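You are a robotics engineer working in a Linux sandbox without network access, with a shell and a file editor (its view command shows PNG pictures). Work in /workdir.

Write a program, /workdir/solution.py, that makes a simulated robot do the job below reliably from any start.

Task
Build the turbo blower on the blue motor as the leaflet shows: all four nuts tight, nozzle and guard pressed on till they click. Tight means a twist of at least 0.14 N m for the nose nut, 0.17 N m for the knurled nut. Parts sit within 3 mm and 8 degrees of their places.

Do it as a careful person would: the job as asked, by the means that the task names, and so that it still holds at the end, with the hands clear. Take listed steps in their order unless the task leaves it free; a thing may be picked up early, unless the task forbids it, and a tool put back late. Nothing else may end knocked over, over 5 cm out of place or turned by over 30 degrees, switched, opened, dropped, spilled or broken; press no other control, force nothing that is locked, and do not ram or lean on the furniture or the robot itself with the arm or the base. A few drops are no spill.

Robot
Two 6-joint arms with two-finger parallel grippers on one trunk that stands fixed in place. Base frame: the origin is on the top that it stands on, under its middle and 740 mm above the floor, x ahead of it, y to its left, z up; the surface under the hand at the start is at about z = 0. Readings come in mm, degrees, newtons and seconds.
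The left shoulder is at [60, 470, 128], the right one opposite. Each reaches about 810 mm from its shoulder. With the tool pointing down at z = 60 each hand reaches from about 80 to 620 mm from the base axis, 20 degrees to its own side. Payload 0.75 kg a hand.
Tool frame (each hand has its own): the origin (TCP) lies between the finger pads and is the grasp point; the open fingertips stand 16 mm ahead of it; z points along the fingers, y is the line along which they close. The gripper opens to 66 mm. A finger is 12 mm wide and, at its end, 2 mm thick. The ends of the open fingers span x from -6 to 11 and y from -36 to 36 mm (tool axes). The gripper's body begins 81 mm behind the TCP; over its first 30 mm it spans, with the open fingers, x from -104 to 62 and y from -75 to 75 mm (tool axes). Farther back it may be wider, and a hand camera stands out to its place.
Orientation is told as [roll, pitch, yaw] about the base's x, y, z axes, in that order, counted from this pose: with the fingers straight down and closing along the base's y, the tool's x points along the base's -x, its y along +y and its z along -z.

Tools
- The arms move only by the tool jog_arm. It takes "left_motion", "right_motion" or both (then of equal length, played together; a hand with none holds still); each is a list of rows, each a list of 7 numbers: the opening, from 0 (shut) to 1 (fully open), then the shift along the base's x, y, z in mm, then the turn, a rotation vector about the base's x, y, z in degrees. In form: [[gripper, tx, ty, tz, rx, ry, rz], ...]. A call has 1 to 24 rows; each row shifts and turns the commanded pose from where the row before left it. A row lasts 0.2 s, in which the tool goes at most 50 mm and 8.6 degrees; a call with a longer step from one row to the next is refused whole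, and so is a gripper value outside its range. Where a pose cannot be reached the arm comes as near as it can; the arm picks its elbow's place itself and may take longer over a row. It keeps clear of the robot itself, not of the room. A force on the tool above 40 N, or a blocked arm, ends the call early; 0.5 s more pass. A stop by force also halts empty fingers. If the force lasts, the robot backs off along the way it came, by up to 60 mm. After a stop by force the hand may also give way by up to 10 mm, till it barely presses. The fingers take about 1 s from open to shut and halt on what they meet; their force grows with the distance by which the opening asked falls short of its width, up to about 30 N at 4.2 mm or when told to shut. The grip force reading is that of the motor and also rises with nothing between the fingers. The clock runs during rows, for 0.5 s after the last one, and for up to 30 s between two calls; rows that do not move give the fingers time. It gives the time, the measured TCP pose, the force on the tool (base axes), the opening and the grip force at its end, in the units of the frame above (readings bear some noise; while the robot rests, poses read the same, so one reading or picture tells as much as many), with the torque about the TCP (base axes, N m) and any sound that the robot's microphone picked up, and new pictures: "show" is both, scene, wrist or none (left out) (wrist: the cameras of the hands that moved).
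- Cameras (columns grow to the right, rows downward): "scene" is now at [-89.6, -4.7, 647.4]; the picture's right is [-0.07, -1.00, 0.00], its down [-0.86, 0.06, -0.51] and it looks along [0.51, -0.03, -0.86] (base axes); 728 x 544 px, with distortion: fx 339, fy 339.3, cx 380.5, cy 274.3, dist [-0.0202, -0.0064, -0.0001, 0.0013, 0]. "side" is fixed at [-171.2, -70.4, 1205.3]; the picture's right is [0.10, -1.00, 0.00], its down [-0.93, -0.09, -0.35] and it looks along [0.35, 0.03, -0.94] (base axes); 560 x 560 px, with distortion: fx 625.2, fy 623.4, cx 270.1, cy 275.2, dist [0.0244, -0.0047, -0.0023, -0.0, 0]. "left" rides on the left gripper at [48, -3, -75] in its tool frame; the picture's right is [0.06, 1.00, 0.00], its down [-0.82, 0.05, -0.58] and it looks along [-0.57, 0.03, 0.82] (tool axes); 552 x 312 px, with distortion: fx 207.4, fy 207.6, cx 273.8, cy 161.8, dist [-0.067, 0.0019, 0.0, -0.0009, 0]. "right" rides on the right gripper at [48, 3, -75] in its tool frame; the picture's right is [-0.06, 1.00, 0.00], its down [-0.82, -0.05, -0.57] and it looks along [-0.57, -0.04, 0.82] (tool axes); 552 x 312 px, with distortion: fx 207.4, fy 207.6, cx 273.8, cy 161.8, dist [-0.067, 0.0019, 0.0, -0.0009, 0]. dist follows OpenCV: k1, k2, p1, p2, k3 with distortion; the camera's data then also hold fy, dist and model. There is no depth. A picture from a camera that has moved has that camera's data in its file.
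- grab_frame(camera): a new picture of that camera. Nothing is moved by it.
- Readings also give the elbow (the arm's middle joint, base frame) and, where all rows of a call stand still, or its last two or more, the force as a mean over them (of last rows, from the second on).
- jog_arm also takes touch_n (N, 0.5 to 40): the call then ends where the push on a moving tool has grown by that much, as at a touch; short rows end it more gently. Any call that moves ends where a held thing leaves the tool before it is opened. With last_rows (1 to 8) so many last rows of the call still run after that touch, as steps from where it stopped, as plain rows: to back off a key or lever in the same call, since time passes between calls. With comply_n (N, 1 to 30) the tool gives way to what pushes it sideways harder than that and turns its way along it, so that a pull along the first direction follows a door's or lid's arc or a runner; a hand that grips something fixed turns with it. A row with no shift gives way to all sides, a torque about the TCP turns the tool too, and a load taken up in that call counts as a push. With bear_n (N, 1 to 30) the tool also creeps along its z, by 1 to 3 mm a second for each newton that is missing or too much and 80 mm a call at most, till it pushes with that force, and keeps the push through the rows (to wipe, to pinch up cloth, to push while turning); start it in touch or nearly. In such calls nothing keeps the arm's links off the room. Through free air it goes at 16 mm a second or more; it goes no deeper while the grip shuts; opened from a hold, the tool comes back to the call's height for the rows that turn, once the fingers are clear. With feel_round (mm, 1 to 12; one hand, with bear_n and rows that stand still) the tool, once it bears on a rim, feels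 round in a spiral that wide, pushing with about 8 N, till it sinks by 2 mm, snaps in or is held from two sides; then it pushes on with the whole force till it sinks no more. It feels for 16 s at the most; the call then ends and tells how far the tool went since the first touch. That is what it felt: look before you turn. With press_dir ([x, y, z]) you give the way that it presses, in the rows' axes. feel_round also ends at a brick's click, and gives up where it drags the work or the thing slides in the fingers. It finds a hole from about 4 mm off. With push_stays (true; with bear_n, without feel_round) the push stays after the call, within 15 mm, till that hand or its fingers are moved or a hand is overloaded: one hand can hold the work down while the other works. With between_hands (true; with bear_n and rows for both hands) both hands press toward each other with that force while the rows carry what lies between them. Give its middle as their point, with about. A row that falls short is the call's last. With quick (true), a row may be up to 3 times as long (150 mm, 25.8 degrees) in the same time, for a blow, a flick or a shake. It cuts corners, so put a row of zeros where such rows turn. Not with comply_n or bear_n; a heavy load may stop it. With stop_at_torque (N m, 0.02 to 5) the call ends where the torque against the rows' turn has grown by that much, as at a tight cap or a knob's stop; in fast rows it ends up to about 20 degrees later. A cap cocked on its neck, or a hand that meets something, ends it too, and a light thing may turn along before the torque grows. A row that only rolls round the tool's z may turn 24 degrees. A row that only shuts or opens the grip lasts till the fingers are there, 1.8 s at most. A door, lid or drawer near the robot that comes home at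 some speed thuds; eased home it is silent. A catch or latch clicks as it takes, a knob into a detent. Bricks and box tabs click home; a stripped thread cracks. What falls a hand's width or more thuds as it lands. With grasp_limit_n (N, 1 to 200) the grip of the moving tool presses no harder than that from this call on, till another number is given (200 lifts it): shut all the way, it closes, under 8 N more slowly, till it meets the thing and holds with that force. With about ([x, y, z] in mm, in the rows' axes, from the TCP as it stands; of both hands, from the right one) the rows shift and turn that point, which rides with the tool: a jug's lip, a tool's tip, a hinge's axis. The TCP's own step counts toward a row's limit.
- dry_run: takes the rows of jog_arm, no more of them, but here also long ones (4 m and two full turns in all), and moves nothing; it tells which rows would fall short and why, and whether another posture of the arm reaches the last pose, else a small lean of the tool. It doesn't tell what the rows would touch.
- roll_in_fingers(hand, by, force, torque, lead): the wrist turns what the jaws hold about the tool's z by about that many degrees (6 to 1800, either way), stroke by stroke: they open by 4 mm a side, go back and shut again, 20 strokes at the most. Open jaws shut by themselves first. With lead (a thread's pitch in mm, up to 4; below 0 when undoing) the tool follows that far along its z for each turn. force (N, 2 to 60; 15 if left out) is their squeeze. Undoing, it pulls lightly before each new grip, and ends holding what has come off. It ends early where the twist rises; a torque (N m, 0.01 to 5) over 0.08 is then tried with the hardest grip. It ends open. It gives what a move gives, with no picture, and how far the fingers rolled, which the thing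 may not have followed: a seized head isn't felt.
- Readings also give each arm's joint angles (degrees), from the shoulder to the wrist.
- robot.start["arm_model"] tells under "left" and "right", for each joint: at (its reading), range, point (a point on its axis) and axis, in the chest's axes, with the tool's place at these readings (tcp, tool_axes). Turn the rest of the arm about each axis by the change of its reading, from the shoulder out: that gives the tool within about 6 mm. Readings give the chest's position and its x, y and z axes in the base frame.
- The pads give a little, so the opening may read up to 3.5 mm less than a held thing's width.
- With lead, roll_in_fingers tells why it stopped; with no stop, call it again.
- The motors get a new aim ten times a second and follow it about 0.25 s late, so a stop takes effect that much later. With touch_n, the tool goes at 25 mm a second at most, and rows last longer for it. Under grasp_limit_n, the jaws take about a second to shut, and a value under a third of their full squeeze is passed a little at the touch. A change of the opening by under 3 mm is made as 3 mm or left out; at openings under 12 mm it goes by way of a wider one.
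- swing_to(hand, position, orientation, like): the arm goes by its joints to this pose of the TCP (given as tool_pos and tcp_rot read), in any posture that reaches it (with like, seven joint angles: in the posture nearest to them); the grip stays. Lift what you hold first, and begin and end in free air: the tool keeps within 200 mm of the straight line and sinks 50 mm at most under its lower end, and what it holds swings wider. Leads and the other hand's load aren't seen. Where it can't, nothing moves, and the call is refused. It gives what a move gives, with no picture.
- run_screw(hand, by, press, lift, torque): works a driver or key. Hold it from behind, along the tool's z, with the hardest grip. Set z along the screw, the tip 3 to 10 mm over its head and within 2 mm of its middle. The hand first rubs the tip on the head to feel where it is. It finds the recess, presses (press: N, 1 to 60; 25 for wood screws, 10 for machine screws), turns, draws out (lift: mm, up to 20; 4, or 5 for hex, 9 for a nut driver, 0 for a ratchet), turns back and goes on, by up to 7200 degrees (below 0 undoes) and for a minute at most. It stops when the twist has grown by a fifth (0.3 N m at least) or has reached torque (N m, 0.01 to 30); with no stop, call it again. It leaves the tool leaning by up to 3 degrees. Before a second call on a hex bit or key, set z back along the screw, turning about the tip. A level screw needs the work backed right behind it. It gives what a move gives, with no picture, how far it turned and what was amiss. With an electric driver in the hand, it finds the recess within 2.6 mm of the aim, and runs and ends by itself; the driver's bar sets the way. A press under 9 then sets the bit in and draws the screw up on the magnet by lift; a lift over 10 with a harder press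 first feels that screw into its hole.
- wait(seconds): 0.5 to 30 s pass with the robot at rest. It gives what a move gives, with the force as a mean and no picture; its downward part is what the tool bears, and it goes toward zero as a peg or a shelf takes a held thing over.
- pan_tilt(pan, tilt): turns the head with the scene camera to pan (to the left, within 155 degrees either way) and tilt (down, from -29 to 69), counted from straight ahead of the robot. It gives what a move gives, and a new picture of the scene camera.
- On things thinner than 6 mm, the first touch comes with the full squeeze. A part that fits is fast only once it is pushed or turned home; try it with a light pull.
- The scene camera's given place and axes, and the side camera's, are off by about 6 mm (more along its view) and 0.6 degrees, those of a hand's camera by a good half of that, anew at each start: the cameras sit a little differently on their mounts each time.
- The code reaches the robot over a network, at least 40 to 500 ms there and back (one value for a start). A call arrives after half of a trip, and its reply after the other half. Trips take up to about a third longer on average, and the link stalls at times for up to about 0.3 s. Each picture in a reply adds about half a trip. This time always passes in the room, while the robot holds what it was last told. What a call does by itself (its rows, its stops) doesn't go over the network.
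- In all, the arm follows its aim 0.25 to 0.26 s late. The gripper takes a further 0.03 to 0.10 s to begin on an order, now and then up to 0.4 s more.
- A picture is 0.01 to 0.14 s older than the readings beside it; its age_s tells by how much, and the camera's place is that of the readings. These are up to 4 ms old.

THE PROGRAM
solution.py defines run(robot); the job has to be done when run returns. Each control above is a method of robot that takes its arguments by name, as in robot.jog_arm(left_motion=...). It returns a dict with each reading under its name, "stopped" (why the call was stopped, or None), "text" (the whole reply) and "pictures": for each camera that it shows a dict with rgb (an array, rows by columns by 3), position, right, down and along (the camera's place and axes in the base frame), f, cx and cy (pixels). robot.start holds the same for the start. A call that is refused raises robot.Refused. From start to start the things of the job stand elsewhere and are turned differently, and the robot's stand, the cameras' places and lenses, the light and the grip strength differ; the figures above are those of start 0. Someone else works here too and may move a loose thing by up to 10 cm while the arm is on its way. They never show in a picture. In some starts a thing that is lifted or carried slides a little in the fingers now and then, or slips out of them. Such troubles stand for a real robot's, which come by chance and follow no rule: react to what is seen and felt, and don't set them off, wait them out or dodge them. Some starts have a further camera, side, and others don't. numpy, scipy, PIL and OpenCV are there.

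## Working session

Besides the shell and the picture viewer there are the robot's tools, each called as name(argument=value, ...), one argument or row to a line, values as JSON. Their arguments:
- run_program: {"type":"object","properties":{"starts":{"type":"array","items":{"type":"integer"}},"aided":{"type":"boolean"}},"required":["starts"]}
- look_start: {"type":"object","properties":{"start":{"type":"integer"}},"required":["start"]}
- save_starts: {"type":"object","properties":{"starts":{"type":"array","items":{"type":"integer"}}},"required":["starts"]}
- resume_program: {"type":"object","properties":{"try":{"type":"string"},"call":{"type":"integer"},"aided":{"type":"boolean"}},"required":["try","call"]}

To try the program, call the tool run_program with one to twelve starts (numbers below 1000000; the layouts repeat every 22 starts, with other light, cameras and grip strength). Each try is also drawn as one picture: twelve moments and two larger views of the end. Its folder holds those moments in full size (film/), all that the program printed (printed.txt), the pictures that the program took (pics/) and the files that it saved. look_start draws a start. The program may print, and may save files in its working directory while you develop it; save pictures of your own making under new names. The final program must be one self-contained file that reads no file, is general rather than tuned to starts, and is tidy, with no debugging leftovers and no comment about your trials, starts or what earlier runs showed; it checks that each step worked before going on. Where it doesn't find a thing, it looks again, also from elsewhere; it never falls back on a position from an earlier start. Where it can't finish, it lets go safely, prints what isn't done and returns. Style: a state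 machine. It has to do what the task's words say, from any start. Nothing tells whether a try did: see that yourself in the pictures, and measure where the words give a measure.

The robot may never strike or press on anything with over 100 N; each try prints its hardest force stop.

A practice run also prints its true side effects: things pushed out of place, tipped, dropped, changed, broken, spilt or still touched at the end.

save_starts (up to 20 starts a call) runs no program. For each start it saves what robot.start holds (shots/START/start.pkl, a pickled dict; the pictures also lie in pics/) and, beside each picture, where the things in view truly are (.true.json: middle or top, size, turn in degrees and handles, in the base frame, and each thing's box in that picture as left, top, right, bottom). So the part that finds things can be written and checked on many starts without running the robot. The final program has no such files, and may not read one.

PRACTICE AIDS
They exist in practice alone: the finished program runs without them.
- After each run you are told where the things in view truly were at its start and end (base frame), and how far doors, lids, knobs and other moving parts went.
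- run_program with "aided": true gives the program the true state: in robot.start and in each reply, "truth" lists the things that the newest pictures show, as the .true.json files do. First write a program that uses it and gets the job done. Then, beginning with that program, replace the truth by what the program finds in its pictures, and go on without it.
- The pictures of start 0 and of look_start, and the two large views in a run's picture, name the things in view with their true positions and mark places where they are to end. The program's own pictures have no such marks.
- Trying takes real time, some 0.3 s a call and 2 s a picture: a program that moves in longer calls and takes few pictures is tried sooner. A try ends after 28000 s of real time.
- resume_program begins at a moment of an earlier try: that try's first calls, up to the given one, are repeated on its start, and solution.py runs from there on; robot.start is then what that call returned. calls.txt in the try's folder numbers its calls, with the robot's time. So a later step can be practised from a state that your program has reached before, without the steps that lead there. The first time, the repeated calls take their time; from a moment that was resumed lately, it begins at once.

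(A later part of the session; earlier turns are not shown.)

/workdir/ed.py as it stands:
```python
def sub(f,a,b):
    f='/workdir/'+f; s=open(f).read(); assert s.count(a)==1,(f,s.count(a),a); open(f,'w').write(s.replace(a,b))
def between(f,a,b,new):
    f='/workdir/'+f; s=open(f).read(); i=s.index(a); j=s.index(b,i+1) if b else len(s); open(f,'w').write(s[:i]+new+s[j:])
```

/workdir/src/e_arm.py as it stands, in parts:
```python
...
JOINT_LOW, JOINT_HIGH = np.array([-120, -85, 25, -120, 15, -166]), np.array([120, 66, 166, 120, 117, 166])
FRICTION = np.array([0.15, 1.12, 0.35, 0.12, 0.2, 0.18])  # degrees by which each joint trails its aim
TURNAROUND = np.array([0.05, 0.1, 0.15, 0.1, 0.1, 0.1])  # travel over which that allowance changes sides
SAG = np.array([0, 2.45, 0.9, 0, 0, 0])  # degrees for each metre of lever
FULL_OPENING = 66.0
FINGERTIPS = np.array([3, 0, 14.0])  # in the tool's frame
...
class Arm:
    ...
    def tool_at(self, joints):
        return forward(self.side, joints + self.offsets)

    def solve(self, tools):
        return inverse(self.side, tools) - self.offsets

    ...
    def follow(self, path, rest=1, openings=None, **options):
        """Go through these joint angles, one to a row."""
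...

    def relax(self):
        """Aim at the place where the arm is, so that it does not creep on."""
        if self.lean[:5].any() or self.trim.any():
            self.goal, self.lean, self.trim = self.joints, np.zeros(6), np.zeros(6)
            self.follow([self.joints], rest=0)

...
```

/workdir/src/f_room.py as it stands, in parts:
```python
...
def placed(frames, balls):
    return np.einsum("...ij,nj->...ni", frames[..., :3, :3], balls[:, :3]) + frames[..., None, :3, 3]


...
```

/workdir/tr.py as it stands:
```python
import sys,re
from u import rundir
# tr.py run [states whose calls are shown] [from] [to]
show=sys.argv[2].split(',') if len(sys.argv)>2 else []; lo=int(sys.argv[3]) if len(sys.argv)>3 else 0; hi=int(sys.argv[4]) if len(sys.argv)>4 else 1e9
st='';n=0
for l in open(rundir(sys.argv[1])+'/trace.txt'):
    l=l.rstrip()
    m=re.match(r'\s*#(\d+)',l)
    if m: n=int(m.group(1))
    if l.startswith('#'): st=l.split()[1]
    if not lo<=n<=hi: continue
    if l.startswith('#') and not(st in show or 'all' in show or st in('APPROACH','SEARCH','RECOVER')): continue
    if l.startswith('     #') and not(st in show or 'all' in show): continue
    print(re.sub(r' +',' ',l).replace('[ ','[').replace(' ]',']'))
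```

```bash
cd /workdir && grep RES runs/029_start*/trace.txt | cut -c1-220 | head -50; python tr.py 25_2 PRESS,INSERT 700 900 | cut -c1-230 | head -60
```

```text
RES 0 1.0 0 dev [ 0.08 -0.05  0.68 -0.06 -0.74  0.39] dq [-0.   -0.06  0.09  0.01 -0.13 -0.  ] tau [0. 0. 0.] F [ 6. 17.] tip [1.1 0.6]
RES 0 1.0 8 dev [ 0.09  0.54  0.52 -0.11 -0.22  0.4 ] dq [-0.01 -0.33  0.47  0.03 -0.65 -0.01] tau [ 3.24  2.25 -0.  ] F [ 7. 20.] tip [1.1 0.6]
RES 0 1.0 16 dev [ 0.09  0.93  0.66 -0.15 -0.09  0.1 ] dq [-0.01 -0.39  0.56  0.03 -0.77  0.28] tau [6.48 4.49 0.  ] F [ 8. 23.] tip [1.1 0.6]
RES 0 1.0 24 dev [ 0.04  1.41  0.67 -0.08  0.18  0.01] dq [ 0.04 -0.54  0.77 -0.07 -1.04  0.37] tau [9.73 6.74 0.  ] F [ 0. 18.] tip [1.  0.6]
RES 0 1.0 30 dev [ 0.04  1.65  0.84 -0.11  0.19  0.01] dq [ 0.04 -0.54  0.77 -0.07 -1.04  0.37] tau [12.16  8.43  0.01] F [ 1. 22.] tip [1.  0.6]
RES 0 1.0 36 dev [ 0.04  1.9   1.01 -0.13  0.19  0.01] dq [ 0.04 -0.54  0.77 -0.07 -1.04  0.37] tau [14.59 10.11  0.01] F [ 8. 30.] tip [1.  0.6]
RES 15 1.0 0 dev [-0.14  0.2   0.36  0.1  -0.69 -0.21] dq [0. 0. 0. 0. 0. 0.] tau [0. 0. 0.] F [ 1. 18.] tip [0.1 0.7]
RES 15 1.0 8 dev [-0.14  0.64  0.45  0.05  0.43 -0.22] dq [ 0.01 -0.11  0.18  0.01 -0.27  0.  ] tau [3.23 2.61 0.45] F [ 4. 14.] tip [0.1 0.7]
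RES 15 1.0 16 dev [-0.09  0.97  0.72 -0.13  0.87 -0.11] dq [-0.05 -0.11  0.17  0.16 -0.26 -0.12] tau [6.47 5.23 0.9 ] F [ 4. 16.] tip [0.1 0.7]
RES 15 1.0 24 dev [-0.1   1.3   0.98 -0.12  1.32 -0.25] dq [-0.03 -0.11  0.17  0.12 -0.26  0.02] tau [9.7  7.84 1.35] F [ 5. 14.] tip [0.1 0.7]
RES 15 1.0 30 dev [-0.13  1.56  1.16 -0.07  1.66 -0.52] dq [-0.01 -0.12  0.19  0.04 -0.27  0.28] tau [12.13  9.81  1.69] F [14. 21.] tip [-0.   0.7]
RES 15 1.0 36 dev [-0.06  1.8   1.36 -0.29  2.02 -0.26] dq [-0.08 -0.11  0.2   0.23 -0.28  0.02] tau [14.56 11.77  2.03] F [15. 21.] tip [-0.   0.6]
RES 15 0.4 0 dev [ 0.06  0.36  0.14 -0.02 -0.42 -0.19] dq [-0.01 -0.02  0.02  0.   -0.   -0.01] tau [0. 0. 0.] F [ 1. 16.] tip [-0.2  0.8]
RES 15 0.4 8 dev [ 0.09  0.71  0.38 -0.17  1.12 -0.26] dq [-0.04 -0.04  0.04  0.11 -0.    0.02] tau [3.23 2.62 0.46] F [2. 9.] tip [-0.3  0.8]
RES 15 0.4 16 dev [ 0.04  1.09  0.68 -0.13  1.89 -0.49] dq [ 0.01 -0.08  0.02  0.04  0.36  0.21] tau [6.47 5.24 0.91] F [11. 13.] tip [-1.4  0.9]
RES 15 0.4 24 dev [ 0.03  1.39  1.2  -0.07  1.71 -0.68] dq [ 0.02 -0.03 -0.24 -0.06  1.68  0.38] tau [9.7  7.86 1.37] F [ 9. 15.] tip [-4.7  0.8]
RES 15 0.4 30 dev [ 0.06  1.68  1.36 -0.19  2.43 -0.72] dq [-0.01 -0.08 -0.2   0.04  1.79  0.41] tau [12.12  9.81  1.7 ] F [16. 19.] tip [-5.3  0.8]
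RES 15 0.4 36 dev [ 0.05  1.97  1.62 -0.22  2.59 -0.65] dq [ 0.   -0.12 -0.26  0.03  2.48  0.32] tau [14.54 11.77  2.04] F [22. 22.] tip [-7.5  0.8]
RES -10 0.6 0 dev [ 0.07  0.12  0.51 -0.04 -0.82 -0.07] dq [-0.01 -0.08  0.12  0.   -0.13 -0.01] tau [0. 0. 0.] F [ 7. 17.] tip [-0.2  1. ]
RES -10 0.6 8 dev [ 0.05  0.49  0.62 -0.06 -1.19 -0.07] dq [ 0.01 -0.13  0.2   0.01 -0.27  0.01] tau [ 3.23  1.98 -0.3 ] F [ 5. 22.] tip [-0.1  0.9]
RES -10 0.6 16 dev [ 0.06  0.96  0.62 -0.07 -1.44 -0.06] dq [-0.   -0.28  0.41  0.02 -0.53 -0.  ] tau [ 6.46  3.96 -0.6 ] F [ 3. 25.] tip [-0.2  0.9]
RES -10 0.6 24 dev [ 0.05  1.35  0.72 -0.06 -1.81  0.13] dq [ 0.01 -0.35  0.5  -0.01 -0.65 -0.18] tau [ 9.69  5.95 -0.91] F [-1. 32.] tip [-0.2  0.9]
RES -10 0.6 30 dev [ 0.03  1.73  0.68 -0.06 -1.94  0.22] dq [ 0.03 -0.49  0.69 -0.02 -0.91 -0.26] tau [12.12  7.43 -1.13] F [-0. 36.] tip [-0.2  0.9]
RES -10 0.6 36 dev [ 0.03  2.04  0.74 -0.07 -2.19  0.23] dq [ 0.02 -0.56  0.78 -0.01 -1.03 -0.27] tau [14.54  8.92 -1.36] F [-2. 40.] tip [-0.1  0.9]
 on_motor knurled nut share 0.80 n 81 seen 1.00 [-0.2 -0.2 -0.5 -0.2 0.1 0.] near 0.80 far 0.80 [-0.5 -0.5 -1.1 -0.4 0.4 -0.] at [337. 96.8 130.4] TRUE c[335. 96. 131.] z[122. 140.] yaw -55 tilt 0
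#703 APPROACH nozzle left 2 cpu 70
 examine nozzle share 0.84 n 250 seen 1.00 [-0. -0.6 -0.8 -0.3 0.7 -0.] at [68.7 -257.2 16.7] TRUE c[67. -258. 18.] z[0. 35.] yaw -31 tilt 0
 sharpen nozzle share 0.84 n 239 seen 1.00 [-0.1 -0. -0. -0.2 0.2 -0.] at [68.6 -257.1 16.7] TRUE c[67. -258. 18.] z[0. 35.] yaw -31 tilt 0
 in_hand nozzle share 0.86 n 240 seen 1.00 [0.5 -0.4 -0.3 -0. -0.4 -0.2] near 0.86 far 0.85 [0.5 -0.4 -0.3 0. -0.4 -0.2] at [79.4 -254.4 72.7] TRUE c[77. -255. 74.] z[56. 92.] yaw -31 tilt 1
 in_hand nozzle share 0.85 n 236 seen 1.00 [0. -0. -0.2 -0.1 0.1 -0.1] near 0.85 far 0.85 [0. -0. -0.2 -0.1 0.1 -0.1] at [273.5 48.6 182.8] TRUE c[271. 48. 184.] z[166. 202.] yaw -135 tilt 0
#717 INSERT nozzle left 2 cpu 71
 #718 r rows 3 w 58.2 gf 33 F [14. 32. 9.] rel [0.4 1.6 9.9 -0.5 -0.7 0.2]
 #719 r rows 2 w 58.2 gf 33 F [-11. -28. -11.] rel [-0.5 -2.2 15.3 -0.5 -0.5 0.2]
 #720 r rows 2 w 58.2 gf 33 F [8. 18. 9.] rel [-0.3 1. 14.2 -0.3 -0.5 0.2]
 #721 r rows 2 w 58.2 gf 33 F [12. 26. 7.] rel [0.7 0.3 13.7 -0.5 -0.7 0.4]
 #722 r rows 2 w 58.2 gf 33 F [15. 31. 10.] rel [-1. -0.7 15.4 0.3 0.5 -0.1]
 #723 r rows 2 w 58.2 gf 32 F [13. 31. 10.] rel [0.7 0.2 14.6 0.3 0.4 -0.2]
 #724 r rows 8 w 58.2 gf 33 F [12. 29. 10.] rel [0.5 0.3 7.5 0.3 0.9 -0.3]
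 in_hand nozzle share 0.88 n 246 seen 1.00 [0.1 0. -0.1 0. -0.2 -0.] near 0.88 far 0.88 [0.1 0. -0.1 0. -0.2 -0.] at [271.6 48.3 170.2] TRUE c[270. 48. 172.] z[154. 190.] yaw -135 tilt 1
 #725 r rows 3 w 58.2 gf 33 F [5. 12. 8.] rel [-4. 0.8 -1.7 0.6 3.4 0.] {'bear_n': 4, 'feel_round': 3, 'press_dir': [0, 0, -1]} stopped in row 3 (right hand): it sank and bears again, or is held from two sides [1.0, 2.9, -9.5]
 in_hand nozzle share 0.78 n 226 seen 1.00 [1.9 0.2 1.2 0.1 -3.6 -0.8] near 0.78 far 0.80 [2. 0.2 1.2 0.2 -4. -0.8] at [272.7 51.1 162.4] TRUE c[271. 51. 164.] z[146. 182.] yaw -135 tilt 1
#725 PRESS nozzle left 2 cpu 72
 #727 r rows 3 w 66.0 gf 0 F [-2. -4. -3.] rel [-1.9 1.1 -0. 0.7 -0.3 -0.8]
 #728 r rows 6 w 66.0 gf 0 F [-9. -24. -11.] tips [-1.7 -0.3 41.8] tw 0.03 rolled 155
 #729 r rows 3 w 40.0 gf 0 F [-10. -24. -10.] tips [-2.2 -1.2 42.8] tw 0.03 rolled 155
 #730 r rows 4 w 40.0 gf 0 F [12. 29. 9.] tips [-2.6 -1.3 34.4] tw -0.04 rolled 155
 #731 r rows 8 w 39.4 gf 0 F [10. 22. 13.] tips [-1.6 0.1 29.] tw -0.03 rolled 155 {'bear_n': 8, 'press_dir': [0, 0, -1]}
 #732 r rows 8 w 38.4 gf 0 F [9. 16. 21.] tips [-1.7 0.4 27.4] tw -0.06 rolled 155 {'bear_n': 14, 'press_dir': [0, 0, -1]}
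 #733 r rows 8 w 38.0 gf 0 F [7. 15. 30.] tips [-2. 0.4 28.] tw -0.09 rolled 155 {'bear_n': 19, 'press_dir': [0, 0, -1]}
 #734 r rows 8 w 38.0 gf 0 F [7. 12. 33.] tips [-2.3 0.3 28.1] tw -0.12 rolled 155 {'bear_n': 23, 'press_dir': [0, 0, -1]}
 #735 r rows 8 w 38.0 gf 0 F [7. 12. 36.] tips [-2.9 0.4 28.2] tw -0.10 rolled 155 {'bear_n': 26, 'press_dir': [0, 0, -1]}
 #736 r rows 8 w 38.0 gf 0 F [2. 4. 4.] tips [-3.1 0.6 28.7] tw -0.00 rolled 155 {'bear_n': 28, 'press_dir': [0, 0, -1]} stopped in row 2 (right hand): the force on the tool passed its limit at 40 N (the readings are from after th
 #737 r rows 8 w 38.2 gf 0 F [3. 6. 36.] tips [-4.7 0.4 29.2] tw -0.13 rolled 155 {'bear_n': 30, 'press_dir': [0, 0, -1]}
 #738 r rows 8 w 37.9 gf 0 F [-1. -3. 2.] tips [-5. 0.5 29.7] tw 0.00 rolled 155 {'bear_n': 30, 'press_dir': [0, 0, -1]} stopped in row 6 (right hand): the force on the tool passed its limit at 40 N (the readings are from after th
 on_motor nozzle share 0.92 n 206 seen 0.75 [-0.3 0.7 -0.5 -0.4 -0.5 0.] near 0.92 far 0.92 [-0.3 0.7 -0.6 -0.4 -0.6 -0.] at [272.3 50.9 162.] TRUE c[270. 50. 164.] z[146. 181.] yaw -137 tilt 0
#741 APPROACH guard left 1 cpu 72
 examine guard share 0.88 n 130 seen 0.90 [0.8 -0.9 1.3 0.1 -0.3 -0.] at [411.1 -284.1 13.1]
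 sharpen guard share 0.75 n 94 seen 0.79 [0.2 0.4 -0.3 0. -0. -0.] at [411.3 -283.8 12.9]
 in_hand guard share 0.84 n 95 seen 0.72 [0.1 -0.7 -0.1 -1.1 1. 0.] near 0.84 far 0.91 [0.2 -0.8 -1. -1.5 -1.1 -0.] at [411.8 -284.1 69.7]
 in_hand guard share 0.85 n 97 seen 0.72 [0.1 0.1 -0. -0.3 -0. 0.] near 0.85 far 0.86 [0.1 0.1 -0.1 -0.5 -0.1 -0.] at [118.5 -17.6 34.7]
#758 APPROACH guard left 1 cpu 74
 examine guard share 0.78 n 109 seen 0.87 [0.4 0.4 2.5 -0. -0.2 -0.] at [120.2 -15. 14.3]
 sharpen guard share 0.82 n 101 seen 0.78 [0.1 -0. 0.4 -0.1 0.3 0.] at [120.1 -15.1 14.7]
 in_hand guard share 0.78 n 86 seen 0.70 [-0. 0. -0.3 -0.8 0.4 -0.] near 0.78 far 0.80 [0.1 0.1 -1.1 1.1 -1.5 0.1] at [120.5 -13.7 66.7]
 in_hand guard share 0.85 n 94 seen 0.70 [-0. -0.1 0.2 -0. 0.3 -0.] near 0.85 far 0.86 [0.1 0. -0.5 1.6 -1.1 0.] at [273.4 49.9 200.4]
#769 INSERT guard left 1 cpu 75
 #770 l rows 3 w 14.5 gf 33 F [11. -23. 8.] rel [1.2 -0.6 9.2 0.4 0.4 0.3]
 #771 l rows 2 w 14.5 gf 33 F [0. 0. -8.] rel [-0.5 1.2 9.6 0.8 0.7 0.3]
 #772 l rows 2 w 14.5 gf 33 F [12. -23. 8.] rel [0.4 -1.2 13.8 -0.3 -0.2 -0.1]
 #773 l rows 2 w 14.5 gf 33 F [12. -24. 8.] rel [-0.1 -0.5 13.4 -0.4 -0.2 -0.2]
 #774 l rows 8 w 14.5 gf 33 F [10. -20. 7.] rel [0.1 -0.2 6.2 -0.6 -0.5 -0.3]
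 in_hand guard share 0.80 n 88 seen 0.70 [0. 0. -0.2 -0.2 -0.3 0.] near 0.80 far 0.84 [0.1 -0. -0.3 -0.3 -0.4 0.] at [271.5 50.3 190.7]
 #775 l rows 3 w 14.5 gf 33 F [-5. 7. -5.] rel [1.6 -0.2 1.5 -2.4 -2.7 0.5] {'bear_n': 4, 'feel_round': 3, 'press_dir': [0, 0, -1]} stopped in row 3 (left hand): it sank and bears again, or is held from two sides snap [0.8, 0.5, -
 in_hand guard share 0.90 n 100 seen 0.71 [-1. 0.4 0.4 0.9 1.7 -0.2] near 0.90 far 0.88 [-1.1 0.4 0.5 1. 2.4 -0.] at [272.1 51. 186.8]
#775 PRESS guard left 1 cpu 75
 on_motor guard share 0.82 n 102 seen 0.80 [1. 0.6 1.6 0.8 -0.8 -0.] near 0.82 far 0.88 [0.8 0.6 2.8 0.1 0.8 0.] at [272.3 51.1 186.4]
```

```bash
cd /workdir && grep -c "" runs/025_start*/trace.txt | head -0; grep -H "^!!" runs/02[58]_start*/trace.txt | cut -c1-150 | sed 's/runs.0//; s/.trace.txt//; s/_start/_/' | sed 's/stopped in row [0-9]* //' | sort | uniq -c | head -50
```

```text
      1 25_0:!! (right hand): the force on the tool passed its limit at 49 N (the readings are from after the stop); the
      3 25_0:!! the knurled nut is not to be found
      2 25_0:!! the vane does not go into its slot
      1 25_1:!! (left hand): the force on the tool passed its limit at 46 N (the readings are from after the stop); the 
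      8 25_1:!! the fingers have not closed on the diffuser vane
      1 25_1:!! the vane does not go into its slot
      5 25_2:!! the vane does not go into its slot
      1 25_3:!! the vane does not go into its slot
      1 25_4:!! (left hand): the force on the tool passed its limit at 40 N (the readings are from after the stop); the 
      6 25_4:!! the knurled nut does not go in
      1 25_4:!! the right arm does not come to its aim
      8 25_4:!! the vane does not go into its slot
      8 25_5:!! (left hand): the force on the tool passed its limit at 40 N (the readings are from after the stop); the 
      2 25_5:!! (left hand): the force on the tool passed its limit at 43 N (the readings are from after the stop); the 
      2 25_5:!! (left hand): the force on the tool passed its limit at 50 N (the readings are from after the stop); the 
      2 25_5:!! (right hand): the force on the tool passed its limit at 40 N (the readings are from after the stop); the
      1 25_5:!! (right hand): the force on the tool passed its limit at 49 N (the readings are from after the stop); the
      1 25_5:!! (right hand): the force on the tool passed its limit at 62 N (the readings are from after the stop); the
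      1 25_5:!! the vane does not go into its slot
      3 25_6:!! no clear way for the right arm
      1 25_6:!! the fingers have not closed on the diffuser vane
      6 25_6:!! the vane does not go into its slot
      1 25_7:!! (left hand): the force on the tool passed its limit at 60 N (the readings are from after the stop); the 
      4 25_7:!! no clear way for the left arm
      3 25_7:!! the knurled nut does not go in
      1 25_7:!! the vane does not go into its slot
      1 28_17:!! the vane does not go into its slot
      8 28_1:!! the fingers have not closed on the diffuser vane
      1 28_4:!! the vane does not go into its slot
      8 28_5:!! the fingers have not closed on the diffuser vane
      4 28_6:!! the vane does not go into its slot
      1 28_9:!! the diffuser vane cannot be gripped where it lies
      7 28_9:!! the fingers have not closed on the diffuser vane
```

```bash
cd /workdir && cat > t.py <<'EOF'
from ed import *
A='src/e_arm.py'
sub(A,'FRICTION = np.array([0.15, 1.12, 0.35, 0.12, 0.2, 0.18])','FRICTION = np.array([0.15, 1.0, 0.4, 0.12, 0.2, 0.18])')
sub(A,'SAG = np.array([0, 2.45, 0.9, 0, 0, 0])  # degrees for each metre of lever\n','SAG = np.array([0, 2.55, 1.1, 0, 0, 0])  # degrees for each metre of lever\nSTIFFNESS = np.array([4.5, 4.5, 10, 1, 1, 1])  # N m for each degree off the aim\n')
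sub(A,'''    def relax(self):''','''    def push(self, tool, point, force):
        """Aim so far beyond a pose in touch that the soft joints keep to it while a point of the tool pushes down."""
        joints = self.solve(tool) + self.trim
        heights = placed(self.tool_at(joints + 0.01 * np.eye(7, 6)), point[None])[:, 0, 2] / 1000
        torques = -force * (heights[:6] - heights[6]) / np.radians(0.01)
        self.follow(np.linspace(self.goal, joints + torques / STIFFNESS, 3)[1:], rest=4)

    def relax(self):''')
EOF
python t.py; python tr.py 25_4 INSERT,TIGHTEN,CARRY,CHECK 600 760 | cut -c1-200 | head -70
```

```text
 sharpen knurled nut share 0.85 n 86 seen 1.00 [-0.5 0.6 -1. 0.1 0. -0.] at [226.3 -138.4 7.5] TRUE c[225. -140. 9.] z[0. 18.] yaw 144 tilt 0
 in_hand knurled nut share 0.71 n 70 seen 1.00 [0.2 0. -0.6 0.7 0.2 -0.1] near 0.71 far 0.75 [-0.2 0.6 -1.2 1.8 1.1 -0.1] at [226.7 -140.8 59.9] TRUE c[226. -142. 61.] z[52. 70.] yaw 145 tilt 0
#607 CARRY knurled nut left 5 cpu 67
 #608 r rows 10 w 22.6 gf 33 F [-13. -17. -8.] rel [-1.7 -0.8 21.9 -0.5 0.1 0.3]
 in_hand knurled nut share 0.67 n 66 seen 1.00 [-0.1 0.3 -0.4 0.4 0.1 -0.] near 0.67 far 0.76 [-0.5 0.8 -1.1 1.4 0.6 0.1] at [339.8 -77.3 151.6] TRUE c[339. -79. 153.] z[144. 162.] yaw 145 tilt 1
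#608 INSERT knurled nut left 5 cpu 68
 #609 r rows 3 w 22.6 gf 33 F [3. 3. 7.] rel [-2. -0.1 16.7 -0.4 0.2 0.3]
 #610 r rows 2 w 22.6 gf 33 F [-13. -18. -8.] rel [0.1 -0.7 16.1 -0.6 0.1 0.4]
 #611 r rows 7 w 22.6 gf 33 F [6. 12. 17.] rel [-0.2 1.1 6.7 -0.1 0.2 0.4]
 in_hand knurled nut share 0.65 n 64 seen 1.00 [-0.1 0.3 -0.2 0.6 0.1 -0.] near 0.65 far 0.73 [-0.7 1.2 -1.2 2.5 1. 0.] at [341.5 -75.6 137.1] TRUE c[341. -77. 138.] z[129. 148.] yaw 146 tilt 0
#611 TIGHTEN knurled nut left 5 cpu 68
 #612 r rows 3 w 32.5 gf 0 F [-1. -1. 5.] tips [1.8 -1.2 16.4] tw 0.03 rolled -64
 #613 r rows 6 w 32.5 gf 0 F [-3. -6. -1.] tips [3. -0.4 11.6] tw -0.02 rolled -160
 #614 r rows 2 w 32.5 gf 0 F [1. -0. -8.] tips [-1.6 2.1 23.3] tw -0.01 rolled -160
 #615 r rows 2 w 32.5 gf 0 F [12. 16. 3.] tips [1.3 -1.2 18.] tw -0.04 rolled -160
 #616 r rows 2 w 32.5 gf 0 F [5. 7. -0.] tips [-0.9 0.5 18.1] tw 0.03 rolled -160
 #617 r rows 1 w 32.5 gf 0 F [10. 14. 6.] tips [-1.9 0.8 16.8] tw 0.03 rolled -160
 #618 r rows 3 w 22.6 gf 33 F [9. 11. 6.] tips [-1.3 0.2 16.3] tw 0.02 rolled -160
 #619 r rows 15 w 22.6 gf 33 F [13. 15. 8.] tips [-0.6 0.7 16.] tw 0.03 rolled 160 {'stop_at_torque': 0.1}
 #620 r rows 3 w 32.5 gf 0 F [8. 13. 4.] tips [-1.7 0.9 14.9] tw 0.05 rolled 160
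 #621 r rows 15 w 32.5 gf 0 F [2. 1. -1.] tips [-1.7 0.6 15.6] tw -0.05 rolled -160
 #622 r rows 2 w 32.5 gf 0 F [-7. -9. -3.] tips [0.2 0.2 15.6] tw -0.05 rolled -160
 #623 r rows 1 w 32.5 gf 0 F [7. 11. 5.] tips [-0.5 -0.2 15.] tw -0.01 rolled -160
 #624 r rows 3 w 22.6 gf 33 F [11. 14. 8.] tips [-1.1 0.2 13.4] tw 0.01 rolled -160
 #625 r rows 15 w 22.6 gf 33 F [11. 14. 8.] tips [-0.6 0.3 13.] tw 0.08 rolled 160 {'stop_at_torque': 0.1}
 #626 r rows 3 w 32.6 gf 0 F [6. 7. 2.] tips [-0.6 0.4 13.] tw 0.02 rolled 160
 #627 r rows 15 w 32.6 gf 0 F [6. 9. 4.] tips [-1.1 0.8 13.3] tw -0.03 rolled -160
 #628 r rows 2 w 32.6 gf 0 F [4. 8. -3.] tips [-0.3 0.6 13.4] tw 0.00 rolled -160
 #629 r rows 2 w 32.6 gf 0 F [-0. -0. -8.] tips [0.4 -1.8 16.4] tw -0.02 rolled -160
 #630 r rows 2 w 32.6 gf 0 F [-8. -13. -2.] tips [-0.5 -0.2 17.9] tw 0.04 rolled -160
 #631 r rows 1 w 32.6 gf 0 F [4. 4. 2.] tips [-1.1 0.3 18.1] tw -0.01 rolled -160
 #632 r rows 3 w 22.7 gf 33 F [9. 12. 9.] tips [-1. 0.5 17.8] tw 0.00 rolled -160
 #633 r rows 15 w 22.6 gf 33 F [8. 9. 2.] tips [-0.3 0.8 17.2] tw 0.01 rolled 160 {'stop_at_torque': 0.1}
 #634 r rows 3 w 32.6 gf 0 F [4. 5. 0.] tips [-0.9 0.4 17.1] tw 0.03 rolled 160
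 #635 r rows 15 w 32.6 gf 0 F [10. 13. 5.] tips [-1.6 -0.1 16.4] tw -0.05 rolled -160
 #636 r rows 2 w 32.6 gf 0 F [-6. -9. -2.] tips [-1.1 -0.5 16.4] tw -0.01 rolled -160
 #637 r rows 1 w 32.6 gf 0 F [6. 8. 3.] tips [-1.3 -0.4 16.3] tw 0.03 rolled -159
 #638 r rows 3 w 22.7 gf 33 F [10. 16. 7.] tips [-2.1 -0.3 14.8] tw 0.07 rolled -159
 #639 r rows 15 w 22.6 gf 33 F [10. 14. 7.] tips [-0.4 0.4 14.6] tw 0.03 rolled 160 {'stop_at_torque': 0.1}
 #640 r rows 3 w 32.6 gf 0 F [10. 13. 5.] tips [-2.5 0.7 14.] tw 0.05 rolled 160
 #641 r rows 15 w 32.6 gf 0 F [8. 11. 4.] tips [-2.2 -0.2 13.3] tw -0.07 rolled -160
 #642 r rows 2 w 32.6 gf 0 F [-12. -17. -6.] tips [-0.6 -0.2 14.4] tw -0.05 rolled -160
 #643 r rows 1 w 32.6 gf 0 F [2. 4. 2.] tips [-1.2 0. 14.6] tw 0.02 rolled -160
 #644 r rows 3 w 22.7 gf 33 F [7. 10. 6.] tips [-1.2 0.1 14.6] tw 0.05 rolled -160
 #645 r rows 15 w 22.6 gf 33 F [6. 8. 4.] tips [-0.4 0.5 13.9] tw 0.07 rolled 160 {'stop_at_torque': 0.1}
 #646 r rows 3 w 32.6 gf 0 F [8. 11. 5.] tips [-1.8 1.4 13.8] tw 0.04 rolled 160
 #647 r rows 15 w 32.6 gf 0 F [10. 14. 5.] tips [-1.6 -0.3 12.4] tw -0.06 rolled -160
 #648 r rows 2 w 32.6 gf 0 F [7. 12. -1.] tips [-0.9 -0.2 12.] tw -0.03 rolled -161
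 #649 r rows 1 w 32.6 gf 0 F [10. 14. 5.] tips [-1.4 -0.9 10.2] tw 0.01 rolled -160
 #650 r rows 3 w 22.7 gf 33 F [9. 12. 3.] tips [-2.1 -0.4 10.2] tw 0.03 rolled -160
 #651 r rows 15 w 22.6 gf 33 F [11. 13. 4.] tips [-0.5 0.2 10.5] tw 0.05 rolled 160 {'stop_at_torque': 0.1}
 #652 r rows 3 w 32.6 gf 0 F [4. 5. -1.] tips [-2.8 0.1 8.1] tw 0.03 rolled 160
 #653 r rows 15 w 32.6 gf 0 F [1. 1. 0.] tips [-1.6 0.4 11.1] tw -0.02 rolled -160
 #654 r rows 2 w 32.6 gf 0 F [-5. -6. 0.] tips [0.2 -0. 10.7] tw -0.05 rolled -160
 #655 r rows 1 w 32.6 gf 0 F [8. 12. 5.] tips [-0.3 0.3 8.6] tw 0.03 rolled -160
 #656 r rows 3 w 22.7 gf 32 F [10. 13. 5.] tips [-0.8 0.8 8.1] tw -0.01 rolled -160
 #657 r rows 15 w 22.7 gf 33 F [-2. -2. 0.] tips [-1.1 2.7 8.2] tw -0.21 rolled 118 {'stop_at_torque': 0.1} stopped in row 14 (right hand): the torque grew by the amount asked
 #659 r rows 3 w 32.5 gf 0 F [5. 8. 2.] tips [-0.9 3. 8.1] tw 0.06 rolled 118
 #660 r rows 14 w 32.5 gf 0 F [-7. -11. -6.] tips [0.2 1.6 8.8] tw -0.07 rolled -160
 #661 r rows 2 w 32.5 gf 0 F [12. 18. 3.] tips [0.2 0.9 8.7] tw -0.02 rolled -160
 #662 r rows 2 w 32.5 gf 0 F [-1. 0. -8.] tips [-0.7 -1.5 10.3] tw -0.02 rolled -160
 #663 r rows 2 w 32.5 gf 0 F [-8. -13. -4.] tips [0.8 0.7 11.8] tw 0.01 rolled -160
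 #664 r rows 1 w 32.5 gf 0 F [-3. -5. -2.] tips [0.3 0.2 11.9] tw 0.01 rolled -160
 #665 r rows 3 w 22.6 gf 33 F [-1. 0. 1.] tips [-0.3 1.1 11.8] tw 0.02 rolled -160
 #666 r rows 3 w 22.4 gf 33 F [1. 4. 2.] tips [-0.4 1. 11.9] tw 0.25 rolled -145
 #667 r rows 3 w 22.6 gf 33 F [5. 5. 0.] tips [2.1 1.4 12.] tw 0.40 rolled -130
 #668 r rows 3 w 22.2 gf 32 F [5. 3. -0.] tips [5.3 0.2 12.] tw 0.30 rolled -115
 #669 r rows 3 w 32.3 gf 0 F [4. 5. 1.] tips [2.8 0.1 11.9] tw 0.01 rolled -115
 #670 r rows 3 w 32.3 gf 0 F [1. 2. -1.] tips [1.1 0.1 12.] tw -0.01 rolled -160
 #671 r rows 3 w 22.6 gf 33 F [1. 2. 0.] tips [-0.2 1.4 12.] tw 0.01 rolled -160
```

```bash
cd /workdir && cat srv3.py u.py dv.py ck.py | head -120; ls -t *.py | head -8
```

```text
from dv import *
import pickle
np.set_printoptions(precision=2,suppress=True,linewidth=200)
D=pickle.load(open('srv2.pkl','rb'))
def levers(h,q):
    elbow,_,tool=chain(h,q); reach=[norm((p-SHOULDERS[h])[:2]) for p in(tool[:3,3],elbow)]
    return np.array([0,reach[0],reach[0]-np.sign(q[1]+11.3)*reach[1],0,0,0])/1000
for o in D:
    P=np.vstack([o['prev'],o['path']]); d=np.zeros(6); mv=np.zeros(6)
    # play model: direction of last motion & whether the joint moved
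    for j in range(6):
        x=P[:,j]; st=np.diff(x); k=np.flatnonzero(abs(st)>0.02)
        if len(k): d[j]=np.sign(st[k[-1]])
    o['d']=d; o['mv']=o['q']-o['q0']; o['L']=levers(o['h'],o['q']); o['e']=o['q']-o['c']
for j in range(6):
  print('joint',j)
  for h in('left','right'):
    row=[]
    for s in sorted({o['s'] for o in D}):
        S=[o for o in D if o['s']==s and o['h']==h and o['mv'][j]*o['d'][j]>0.25]
        if len(S)<12: continue
        A=np.array([[-o['d'][j],o['L'][j] if j in(1,2) else 1] for o in S]); y=np.array([o['e'][j] for o in S])
        c=np.linalg.lstsq(A,y,rcond=None)[0]; row.append('%.2f/%.2f(%.2f)'%(c[0],c[1],np.std(y-A@c)))
    print(' ',h[0],*row)
pickle.dump(D,open('srv3.pkl','wb'))
import pickle, json, numpy as np, cv2, glob, os
from PIL import Image
def load(s): return pickle.load(open(f'/workdir/shots/{s}/start.pkl','rb'))
def truth(s):
    T={}
    for f in glob.glob(f'/workdir/shots/{s}/pics/*.true.json'):
        for t in json.load(open(f))['things']:
            T[(t['name'],tuple(t['centre']))]=t
    return list(T.values())
def save(name,im): Image.fromarray(np.ascontiguousarray(im).astype(np.uint8)).save('/workdir/v/'+name+'.png')
def up(im,k): return cv2.resize(im,None,fx=k,fy=k,interpolation=cv2.INTER_CUBIC)
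def grid(ims,n):
    h=max(i.shape[0] for i in ims); w=max(i.shape[1] for i in ims)
    r=(len(ims)+n-1)//n
    G=np.zeros((h*r,w*n,3),np.uint8)
    for k,i in enumerate(ims):
        G[k//n*h:k//n*h+i.shape[0],k%n*w:k%n*w+i.shape[1]]=i
    return G
def cam_K(p): return np.array([[p['f'],0,p['cx']],[0,p['fy'],p['cy']],[0,0,1.]])
def cam_R(p): return np.array([p['right'],p['down'],p['along']],float).T
def pproj(p,X):
    X=np.atleast_2d(np.array(X,float)); Y=(X-np.array(p['position']))@cam_R(p)
    return cv2.projectPoints(Y,np.zeros(3),np.zeros(3),cam_K(p),np.array(p['dist'],float))[0][:,0]
def pback(p,uv,z=0):
    n=cv2.undistortPoints(np.array(uv,float).reshape(-1,1,2),cam_K(p),np.array(p['dist'],float))[:,0]
    d=np.c_[n,np.ones(len(n))]@cam_R(p).T; o=np.array(p['position'])
    return o+d*((z-o[2])/d[:,2])[:,None]
def topview(p,z,x0,x1,y0,y1,res):
    xs=np.arange(x1,x0,-res); ys=np.arange(y1,y0,-res)
    X,Y=np.meshgrid(xs,ys,indexing='ij')
    uv=pproj(p,np.c_[X.ravel(),Y.ravel(),np.full(X.size,z)]).reshape(*X.shape,2).astype(np.float32)
    return cv2.remap(p['rgb'],uv[...,0],uv[...,1],cv2.INTER_CUBIC)
def loadpic(f):
    p=json.load(open(f+'.json')); p['rgb']=np.array(Image.open(f+'.png').convert('RGB')); return p
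def rundir(n):
    if isinstance(n,str) and '_' in n:
        a,b=n.split('_'); return sorted(glob.glob(f'/workdir/runs/{int(a):03d}_start{b}')+glob.glob(f'/workdir/runs/{int(a):03d}_start{b}_*'))[0]
    return sorted(glob.glob(f'/workdir/runs/{int(n):03d}_*'))[0]
def getlog(n):
    d=rundir(n); L=[]
    with open(d+'/log.pkl','rb') as f:
        while True:
            try: L.append(pickle.load(f))
            except Exception: break
    for e in L:
        if 'r' in e:
            for p in e['r']['pictures'].values():
                if p['file']: p['file']=d+'/'+p['file']
    return L
def rgb(p):
    if 'rgb' not in p: p['rgb']=np.array(Image.open(p['file']).convert('RGB'))
    return p['rgb']
import glob as _g
from ef import *
import ef as _ef
for _f in sorted(_g.glob('/workdir/src/[a-y]_*.py')): exec(compile(open(_f).read(),_f,'exec'))
def mkview(p): rgb(p); return View(p)
def overlay(v,items,k=4,pad=12,box=None,covered=None):
    im=up((np.clip(v.colour,0,1)*255).astype(np.uint8),k); A=[]
    for shape,T in items:
        tc=inv(v.pose)@T; e=shape.edges(inv(tc)[:3,3]); at,n=e.in_picture(v,tc); ok=v.shows(at,covered); A.append(at)
        if ok.sum():
            o,f=find_steps(v,at,n,e.cue,1.5); good=f&(abs(o)<.8)
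            draw(im,at[ok&good],k,(0,255,255),1); draw(im,at[ok&~good],k,(255,0,255),1)
    if box is None:
        A=np.vstack(A); box=[*(A.min(0)-pad),*(A.max(0)+pad)]
    b=np.clip(np.array(box),0,[v.colour.shape[1]-1,v.colour.shape[0]-1]*2).astype(int)*k
    return im[b[1]:max(b[3],b[1]+4),b[0]:max(b[2],b[0]+4)]
def fitsize(im,w,h):
    s=min(w/im.shape[1],h/im.shape[0]); return cv2.resize(im,(max(1,int(im.shape[1]*s)),max(1,int(im.shape[0]*s))),interpolation=cv2.INTER_AREA if s<1 else cv2.INTER_CUBIC)
def search_xy(v,shape,T,half,step,covered=None,yaws=(0,)):
    a=np.arange(-half,half+.01,step); best=(-9,None)
    for y in yaws:
        U=T.copy(); U[:3,:3]=rz(y)@T[:3,:3]; e=shape.edges(carry(inv(U),v.pose[:3,3])); e=e[::max(1,len(e.points)//70)]
        F=np.array([shift(x,y)@U for x in a for y in a]); s=edge_scores(v,e,F,covered)
        if s.max()>best[0]: best=(s.max(),F[s.argmax()])
    return best
from dv import *
import dv,pickle,gzip,glob,os
np.set_printoptions(precision=1,suppress=True,linewidth=200)
class _U(pickle.Unpickler):
    def persistent_load(s,p):
        G=vars(dv); return {'g':lambda:G[p[1]],'s':lambda:STEPS[p[1]],'seat':lambda:STEPS[p[1][0]].seats[p[1][1]],'e':lambda:State[p[1]],'r':lambda:None,'none':lambda:None}[p[0]]()
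def load(run,call,state='*'):
    f=sorted(glob.glob(rundir(run)+'/ck_%04d_%s.pkl'%(call,state)),key=os.path.getmtime)[0]
    b=Builder.__new__(Builder); b.__dict__.update(_U(gzip.open(f,'rb')).load()); return b
t.py
solution.py
exp_k.py
stiff2.py
vs2.py
srv3.py
srv2.py
vs.py
```

```bash
cd /workdir && cat srv2.py; python srv3.py | cut -c1-220 | sed -n 4,9p
```

```text
from srv import *
import pickle
D=[]
for s in (0,1,2,4,5,6,7,8,9,10,11,17):
    p={}
    for o in cmds('28_%d'%s):
        h=o['h']; o['s']=s
        if h in p and o['n']-p[h]['n']<60:
            o['prev']=p[h]['c']; o['q0']=p[h]['q']; o['e0']=p[h]['q']-p[h]['c']; D.append(o)
        p[h]=o
pickle.dump(D,open('srv2.pkl','wb'))
import matplotlib
joint 1
  l 1.12/2.96(0.26) 1.12/2.33(0.35) 1.09/2.70(0.28) 1.03/2.45(0.31) 0.98/2.63(0.27) 1.13/2.74(0.25) 0.97/2.74(0.29) 0.92/2.11(0.30) 0.97/1.91(0.36) 1.08/2.65(0.26) 1.04/3.07(0.25) 1.03/2.44(0.30)
  r 1.08/2.31(0.33) 1.09/2.83(0.31) 0.92/2.24(0.31) 1.23/3.43(0.34) 1.08/2.48(0.28) 0.90/1.99(0.47) 0.96/2.76(0.24) 1.06/2.56(0.31) 1.00/2.74(0.33) 1.01/2.80(0.27) 1.01/2.46(0.21) 1.06/3.05(0.28)
joint 2
  l 0.32/-0.53(0.50) 0.51/1.81(0.43) 0.44/0.79(0.25) 0.43/1.37(0.36) 0.42/0.72(0.25) 0.36/-0.10(0.37) 0.46/2.03(0.24) 0.39/1.65(0.32) 0.42/2.97(0.47) 0.36/0.90(0.34) 0.47/-0.02(0.30) 0.43/1.87(0.40)
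  r 0.42/1.76(0.22) 0.28/1.05(0.41) 0.47/1.76(0.33) 0.30/-0.79(0.41) 0.37/1.31(0.22) 0.41/1.87(0.41) 0.36/0.86(0.16) 0.46/1.46(0.26) 0.35/0.98(0.43) 0.49/0.91(0.29) 0.28/-0.09(0.40)
```

```bash
cd /workdir && grep -h "on_motor diffuser" runs/028_start*/trace.txt | sed 's/ \+/ /g' | awk '{print $5, $NF}' | sort | tr '\n' ';' | cut -c1-900; echo; grep -n "on_motor" runs/028_start8/trace.txt | sed 's/ \+/ /g' | grep -v "tilt [01]$" | cut -c1-250
```

```text
0.52 0;0.53 0;0.54 8;0.57 0;0.57 0;0.57 0;0.58 0;0.59 0;0.59 0;0.60 0;0.61 0;0.62 0;0.62 0;0.62 0;0.62 0;0.63 0;0.64 0;0.65 0;0.65 0;0.65 0;0.66 0;0.66 0;0.67 0;0.67 0;0.67 0;0.67 0;0.67 0;0.67 0;0.67 0;0.68 0;0.68 0;0.68 0;0.68 0;0.68 0;0.70 0;0.70 0;0.70 0;0.70 0;0.70 0;0.71 0;0.71 0;0.71 0;0.71 0;0.73 0;0.73 0;0.74 0;0.74 0;0.75 0;0.75 0;0.75 0;0.75 0;0.75 0;0.75 0;0.75 0;0.75 0;0.75 0;0.75 0;0.75 0;0.76 0;0.76 0;0.76 0;0.77 0;0.78 0;0.78 0;0.78 0;0.78 0;0.78 0;0.79 0;0.81 0;0.81 0;0.81 0;0.81 0;0.82 0;0.83 0;0.84 0;0.84 0;0.85 0;0.86 0;0.86 0;0.93 0;

93: on_motor diffuser vane share 0.54 n 41 seen 1.00 [ 0.7 0.4 0.4 0. 0.2 -0.6] near 0.54 far 0.67 [-4.1 0.1 4.4 0. 11.5 0.5] at [268.4 -45.2 88.2] TRUE c[269. -39. 90.] z[ 76. 104.] yaw -132 tilt 8
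```

```bash
cd /workdir && sed -n 70,94p runs/028_start8/trace.txt | sed 's/ \+/ /g' | cut -c1-200; grep -h "on_motor diffuser" runs/028_start*/trace.txt | sed 's/ \+/ /g' | sed 's/.*near//; s/ at .*//' | awk '$3-$1>0.09' 
```

```text
 #61 l rows 4 w 20.7 gf 0 F [ 2. -1. 6.] rel [ 1.9 2.3 1.4 -0.1 0.3 0. ] 
 #62 l rows 2 w 20.7 gf 0 F [-11. 5. 0.] rel [ 0.1 -0.9 -0.2 -0.2 0.7 -0.1] 
 #63 l rows 3 w 7.3 gf 33 F [-3. 1. 3.] rel [-0.5 -1.2 -0.2 -0.1 0.5 -0.2] 
 #64 l rows 2 w 7.3 gf 33 F [-1. 2. -9.] rel [-1.5 -1.5 -8.1 -0. -0.1 -0.1] 
 #65 l rows 8 w 7.3 gf 33 F [-0. 0. -8.] rel [ -1. -2. -57.9 0.1 -0.2 0.1] 
 in_hand diffuser vane share 0.72 n 58 seen 1.00 [ 0.4 0.3 0.9 -0.1 0.7 -1.8] near 0.72 far 0.70 [-0.5 0.4 0.9 0.1 8.2 -1.7] at [422.2 347.5 70.6] TRUE c[417. 355. 72.] z[58. 86.] yaw -15 tilt 9
#65 CARRY diffuser vane left 6 cpu 31
 #66 l rows 24 w 7.3 gf 33 F [ 10. -19. 4.] rel [ 9.2 -1.9 24.6 0.2 -8.1 0.3] 
 in_hand diffuser vane share 0.59 n 47 seen 1.00 [-0.3 -0.1 0.5 -0.4 0.1 -0.7] near 0.59 far 0.71 [-1.6 -0.2 0.5 -1.8 11.3 -0.5] at [262.9 -48.7 112.9] TRUE c[263. -43. 115.] z[103. 127.] yaw -132 til
#66 SLOT diffuser vane left 6 cpu 31
 #67 l rows 3 w 7.3 gf 33 F [ 11. -22. 5.] rel [10.1 -1.9 15.3 0. -8.1 0.2] 
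 #68 l rows 2 w 7.3 gf 34 F [-10. 23. -6.] rel [11.4 0.3 11.9 -0.2 -7.8 0.2] 
 #69 l rows 5 w 7.3 gf 33 F [ 7. -13. 15.] rel [11.9 0.4 6.3 -0.2 -7.9 -0.1] 
 #70 l rows 5 w 7.3 gf 33 F [-11. 22. -2.] rel [12.2 0.3 6.3 -0.1 -8.2 -0.4] 
 #71 l rows 7 w 7.3 gf 33 F [ 9. -23. 5.] rel [ 1.6 -0.3 5.2 -0. -8.4 -0.1] 
 #72 l rows 5 w 7.3 gf 33 F [ 8. -19. 0.] rel [ 1.3 -0.6 3.4 -0. -7.1 -0.3] 
 #73 l rows 4 w 7.3 gf 33 F [-11. 24. -2.] rel [ 0.8 -0.5 -0.2 0. -0.2 -0.3] 
 #74 l rows 5 w 7.3 gf 34 F [-1. 4. 8.] rel [ 0.4 -0.5 -0.2 -0.1 0. -0.6] 
#74 RELEASE diffuser vane left 6 cpu 31
 #75 l rows 3 w 16.2 gf 0 F [-5. 14. 0.] at [264. -50. 100.] 
 #76 l rows 4 w 16.2 gf 0 F [-10. 25. -6.] at [264. -50. 126.] 
#76 CHECK diffuser vane left 6 cpu 31
 #77 l rows 1 w 16.2 gf 0 F [-7. 18. -4.] at [264. -50. 126.] 
 on_motor diffuser vane share 0.54 n 41 seen 1.00 [ 0.7 0.4 0.4 0. 0.2 -0.6] near 0.54 far 0.67 [-4.1 0.1 4.4 0. 11.5 0.5] at [268.4 -45.2 88.2] TRUE c[269. -39. 90.] z[ 76. 104.] yaw -132 tilt 8
#77 NEXT diffuser vane left 5 cpu 32
 0.67 far 0.81 [-1.1 -1.1 -0.6 -2.5 2.5 0.2]
 0.71 far 0.85 [ 0.3 -0.9 -0.4 -3.1 1.1 0. ]
 0.65 far 0.89 [ 1. -0.2 3.4 0.6 -0.1 -0.6]
 0.68 far 0.82 [ 0.6 -1.3 -2.5 -4. -0.6 -1. ]
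 0.65 far 0.83 [ 0.1 1.3 -2.5 1.9 -1. -0.2]
 0.52 far 0.62 [ 2.3 0.7 1. 2.5 -6.9 -0.1]
 0.57 far 0.71 [-0.6 -0.5 -3.1 0.7 -0.6 -0. ]
 0.62 far 0.78 [-0.2 -0.5 -2.3 1. 0.2 2.1]
 0.75 far 0.92 [ 0.1 0.8 -2.2 3. -0.7 0.5]
 0.68 far 0.81 [ 0.4 -0. -3.4 -1.8 0.4 -1.7]
 0.65 far 0.84 [-1.2 1.9 -2. 6.6 6.8 0.4]
 0.59 far 0.87 [-1. 0.2 3.3 0. -5.6 0.4]
 0.62 far 0.87 [-0.8 0.4 -1.1 2.4 2.4 1.5]
 0.67 far 0.80 [-0.3 -0.3 4.4 0.5 -6.5 0.5]
 0.76 far 0.93 [ 0.2 -1. -1.4 -2.5 -1. -0.4]
 0.64 far 0.78 [ 0.5 0.9 -2.4 4.9 -3.2 0.5]
 0.70 far 0.79 [-1.4 -0.6 -2.8 0.8 6.9 1.7]
 0.76 far 0.86 [-0.1 0.9 -1.6 1.9 1. -0.3]
 0.57 far 0.87 [-2.3 -1.4 -3.7 -0. 12.1 -0. ]
 0.57 far 0.80 [ 1.9 -1.9 -3. -6.9 -1. -1.5]
 0.68 far 0.79 [ 0.2 -0.7 -1.3 -4.3 -0.7 -0.2]
 0.71 far 0.86 [ 0.3 -1.1 -1.4 -2. 0.3 0.5]
 0.73 far 0.90 [-0.1 0.3 -2.3 1.9 0.2 0.7]
 0.75 far 0.89 [-1. 1.1 -1.2 3.3 0.9 0.7]
 0.53 far 0.78 [-0.7 0.2 -3.8 -1. -0.9 2.3]
 0.68 far 0.78 [-0.9 -0.5 5.8 2. -8.9 1.3]
 0.67 far 0.89 [-0.7 -1.2 0.2 -4. 0.9 -0. ]
 0.66 far 0.88 [ 1.3 -1.7 -2.7 -4.8 -1.1 -1.5]
 0.62 far 0.75 [-0.1 -0.4 -0.6 -3.1 -0.2 -2.1]
 0.71 far 0.95 [ 0.7 -0.4 -2.7 -1.1 -0.9 0.5]
 0.70 far 0.83 [-0.9 1.9 -1.2 3.8 5.4 0.9]
 0.66 far 0.82 [ 1.1 -0. 4.5 0. 6. -0.8]
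 0.75 far 0.87 [-1.1 -0.1 5.8 0.5 -8.7 0.9]
 0.70 far 0.84 [ 0.7 0.3 0.1 2. -1.6 0.3]
 0.75 far 0.89 [-0.9 -0.1 5.6 0.3 -7.9 -0.2]
 0.60 far 0.75 [ 0.7 1. -2.8 3.2 -4.5 -2.4]
 0.62 far 0.81 [-1.2 0.6 -0.7 2.5 2.2 2.1]
 0.54 far 0.67 [-4.1 0.1 4.4 0. 11.5 0.5]
 0.63 far 0.83 [ 1.1 0.2 2.8 -0.5 4.9 -2.3]
 0.61 far 0.89 [-1.3 -1. -0.8 -4.5 3.3 -0.1]
 0.58 far 0.78 [-0.6 0.9 -3.2 -0.2 -0.2 0.9]
 0.67 far 0.86 [-0.2 -1.4 -1.4 -3.3 -0.2 -0.3]
 0.59 far 0.86 [-1.4 0.8 -1.9 3.2 4.4 -1.1]
```

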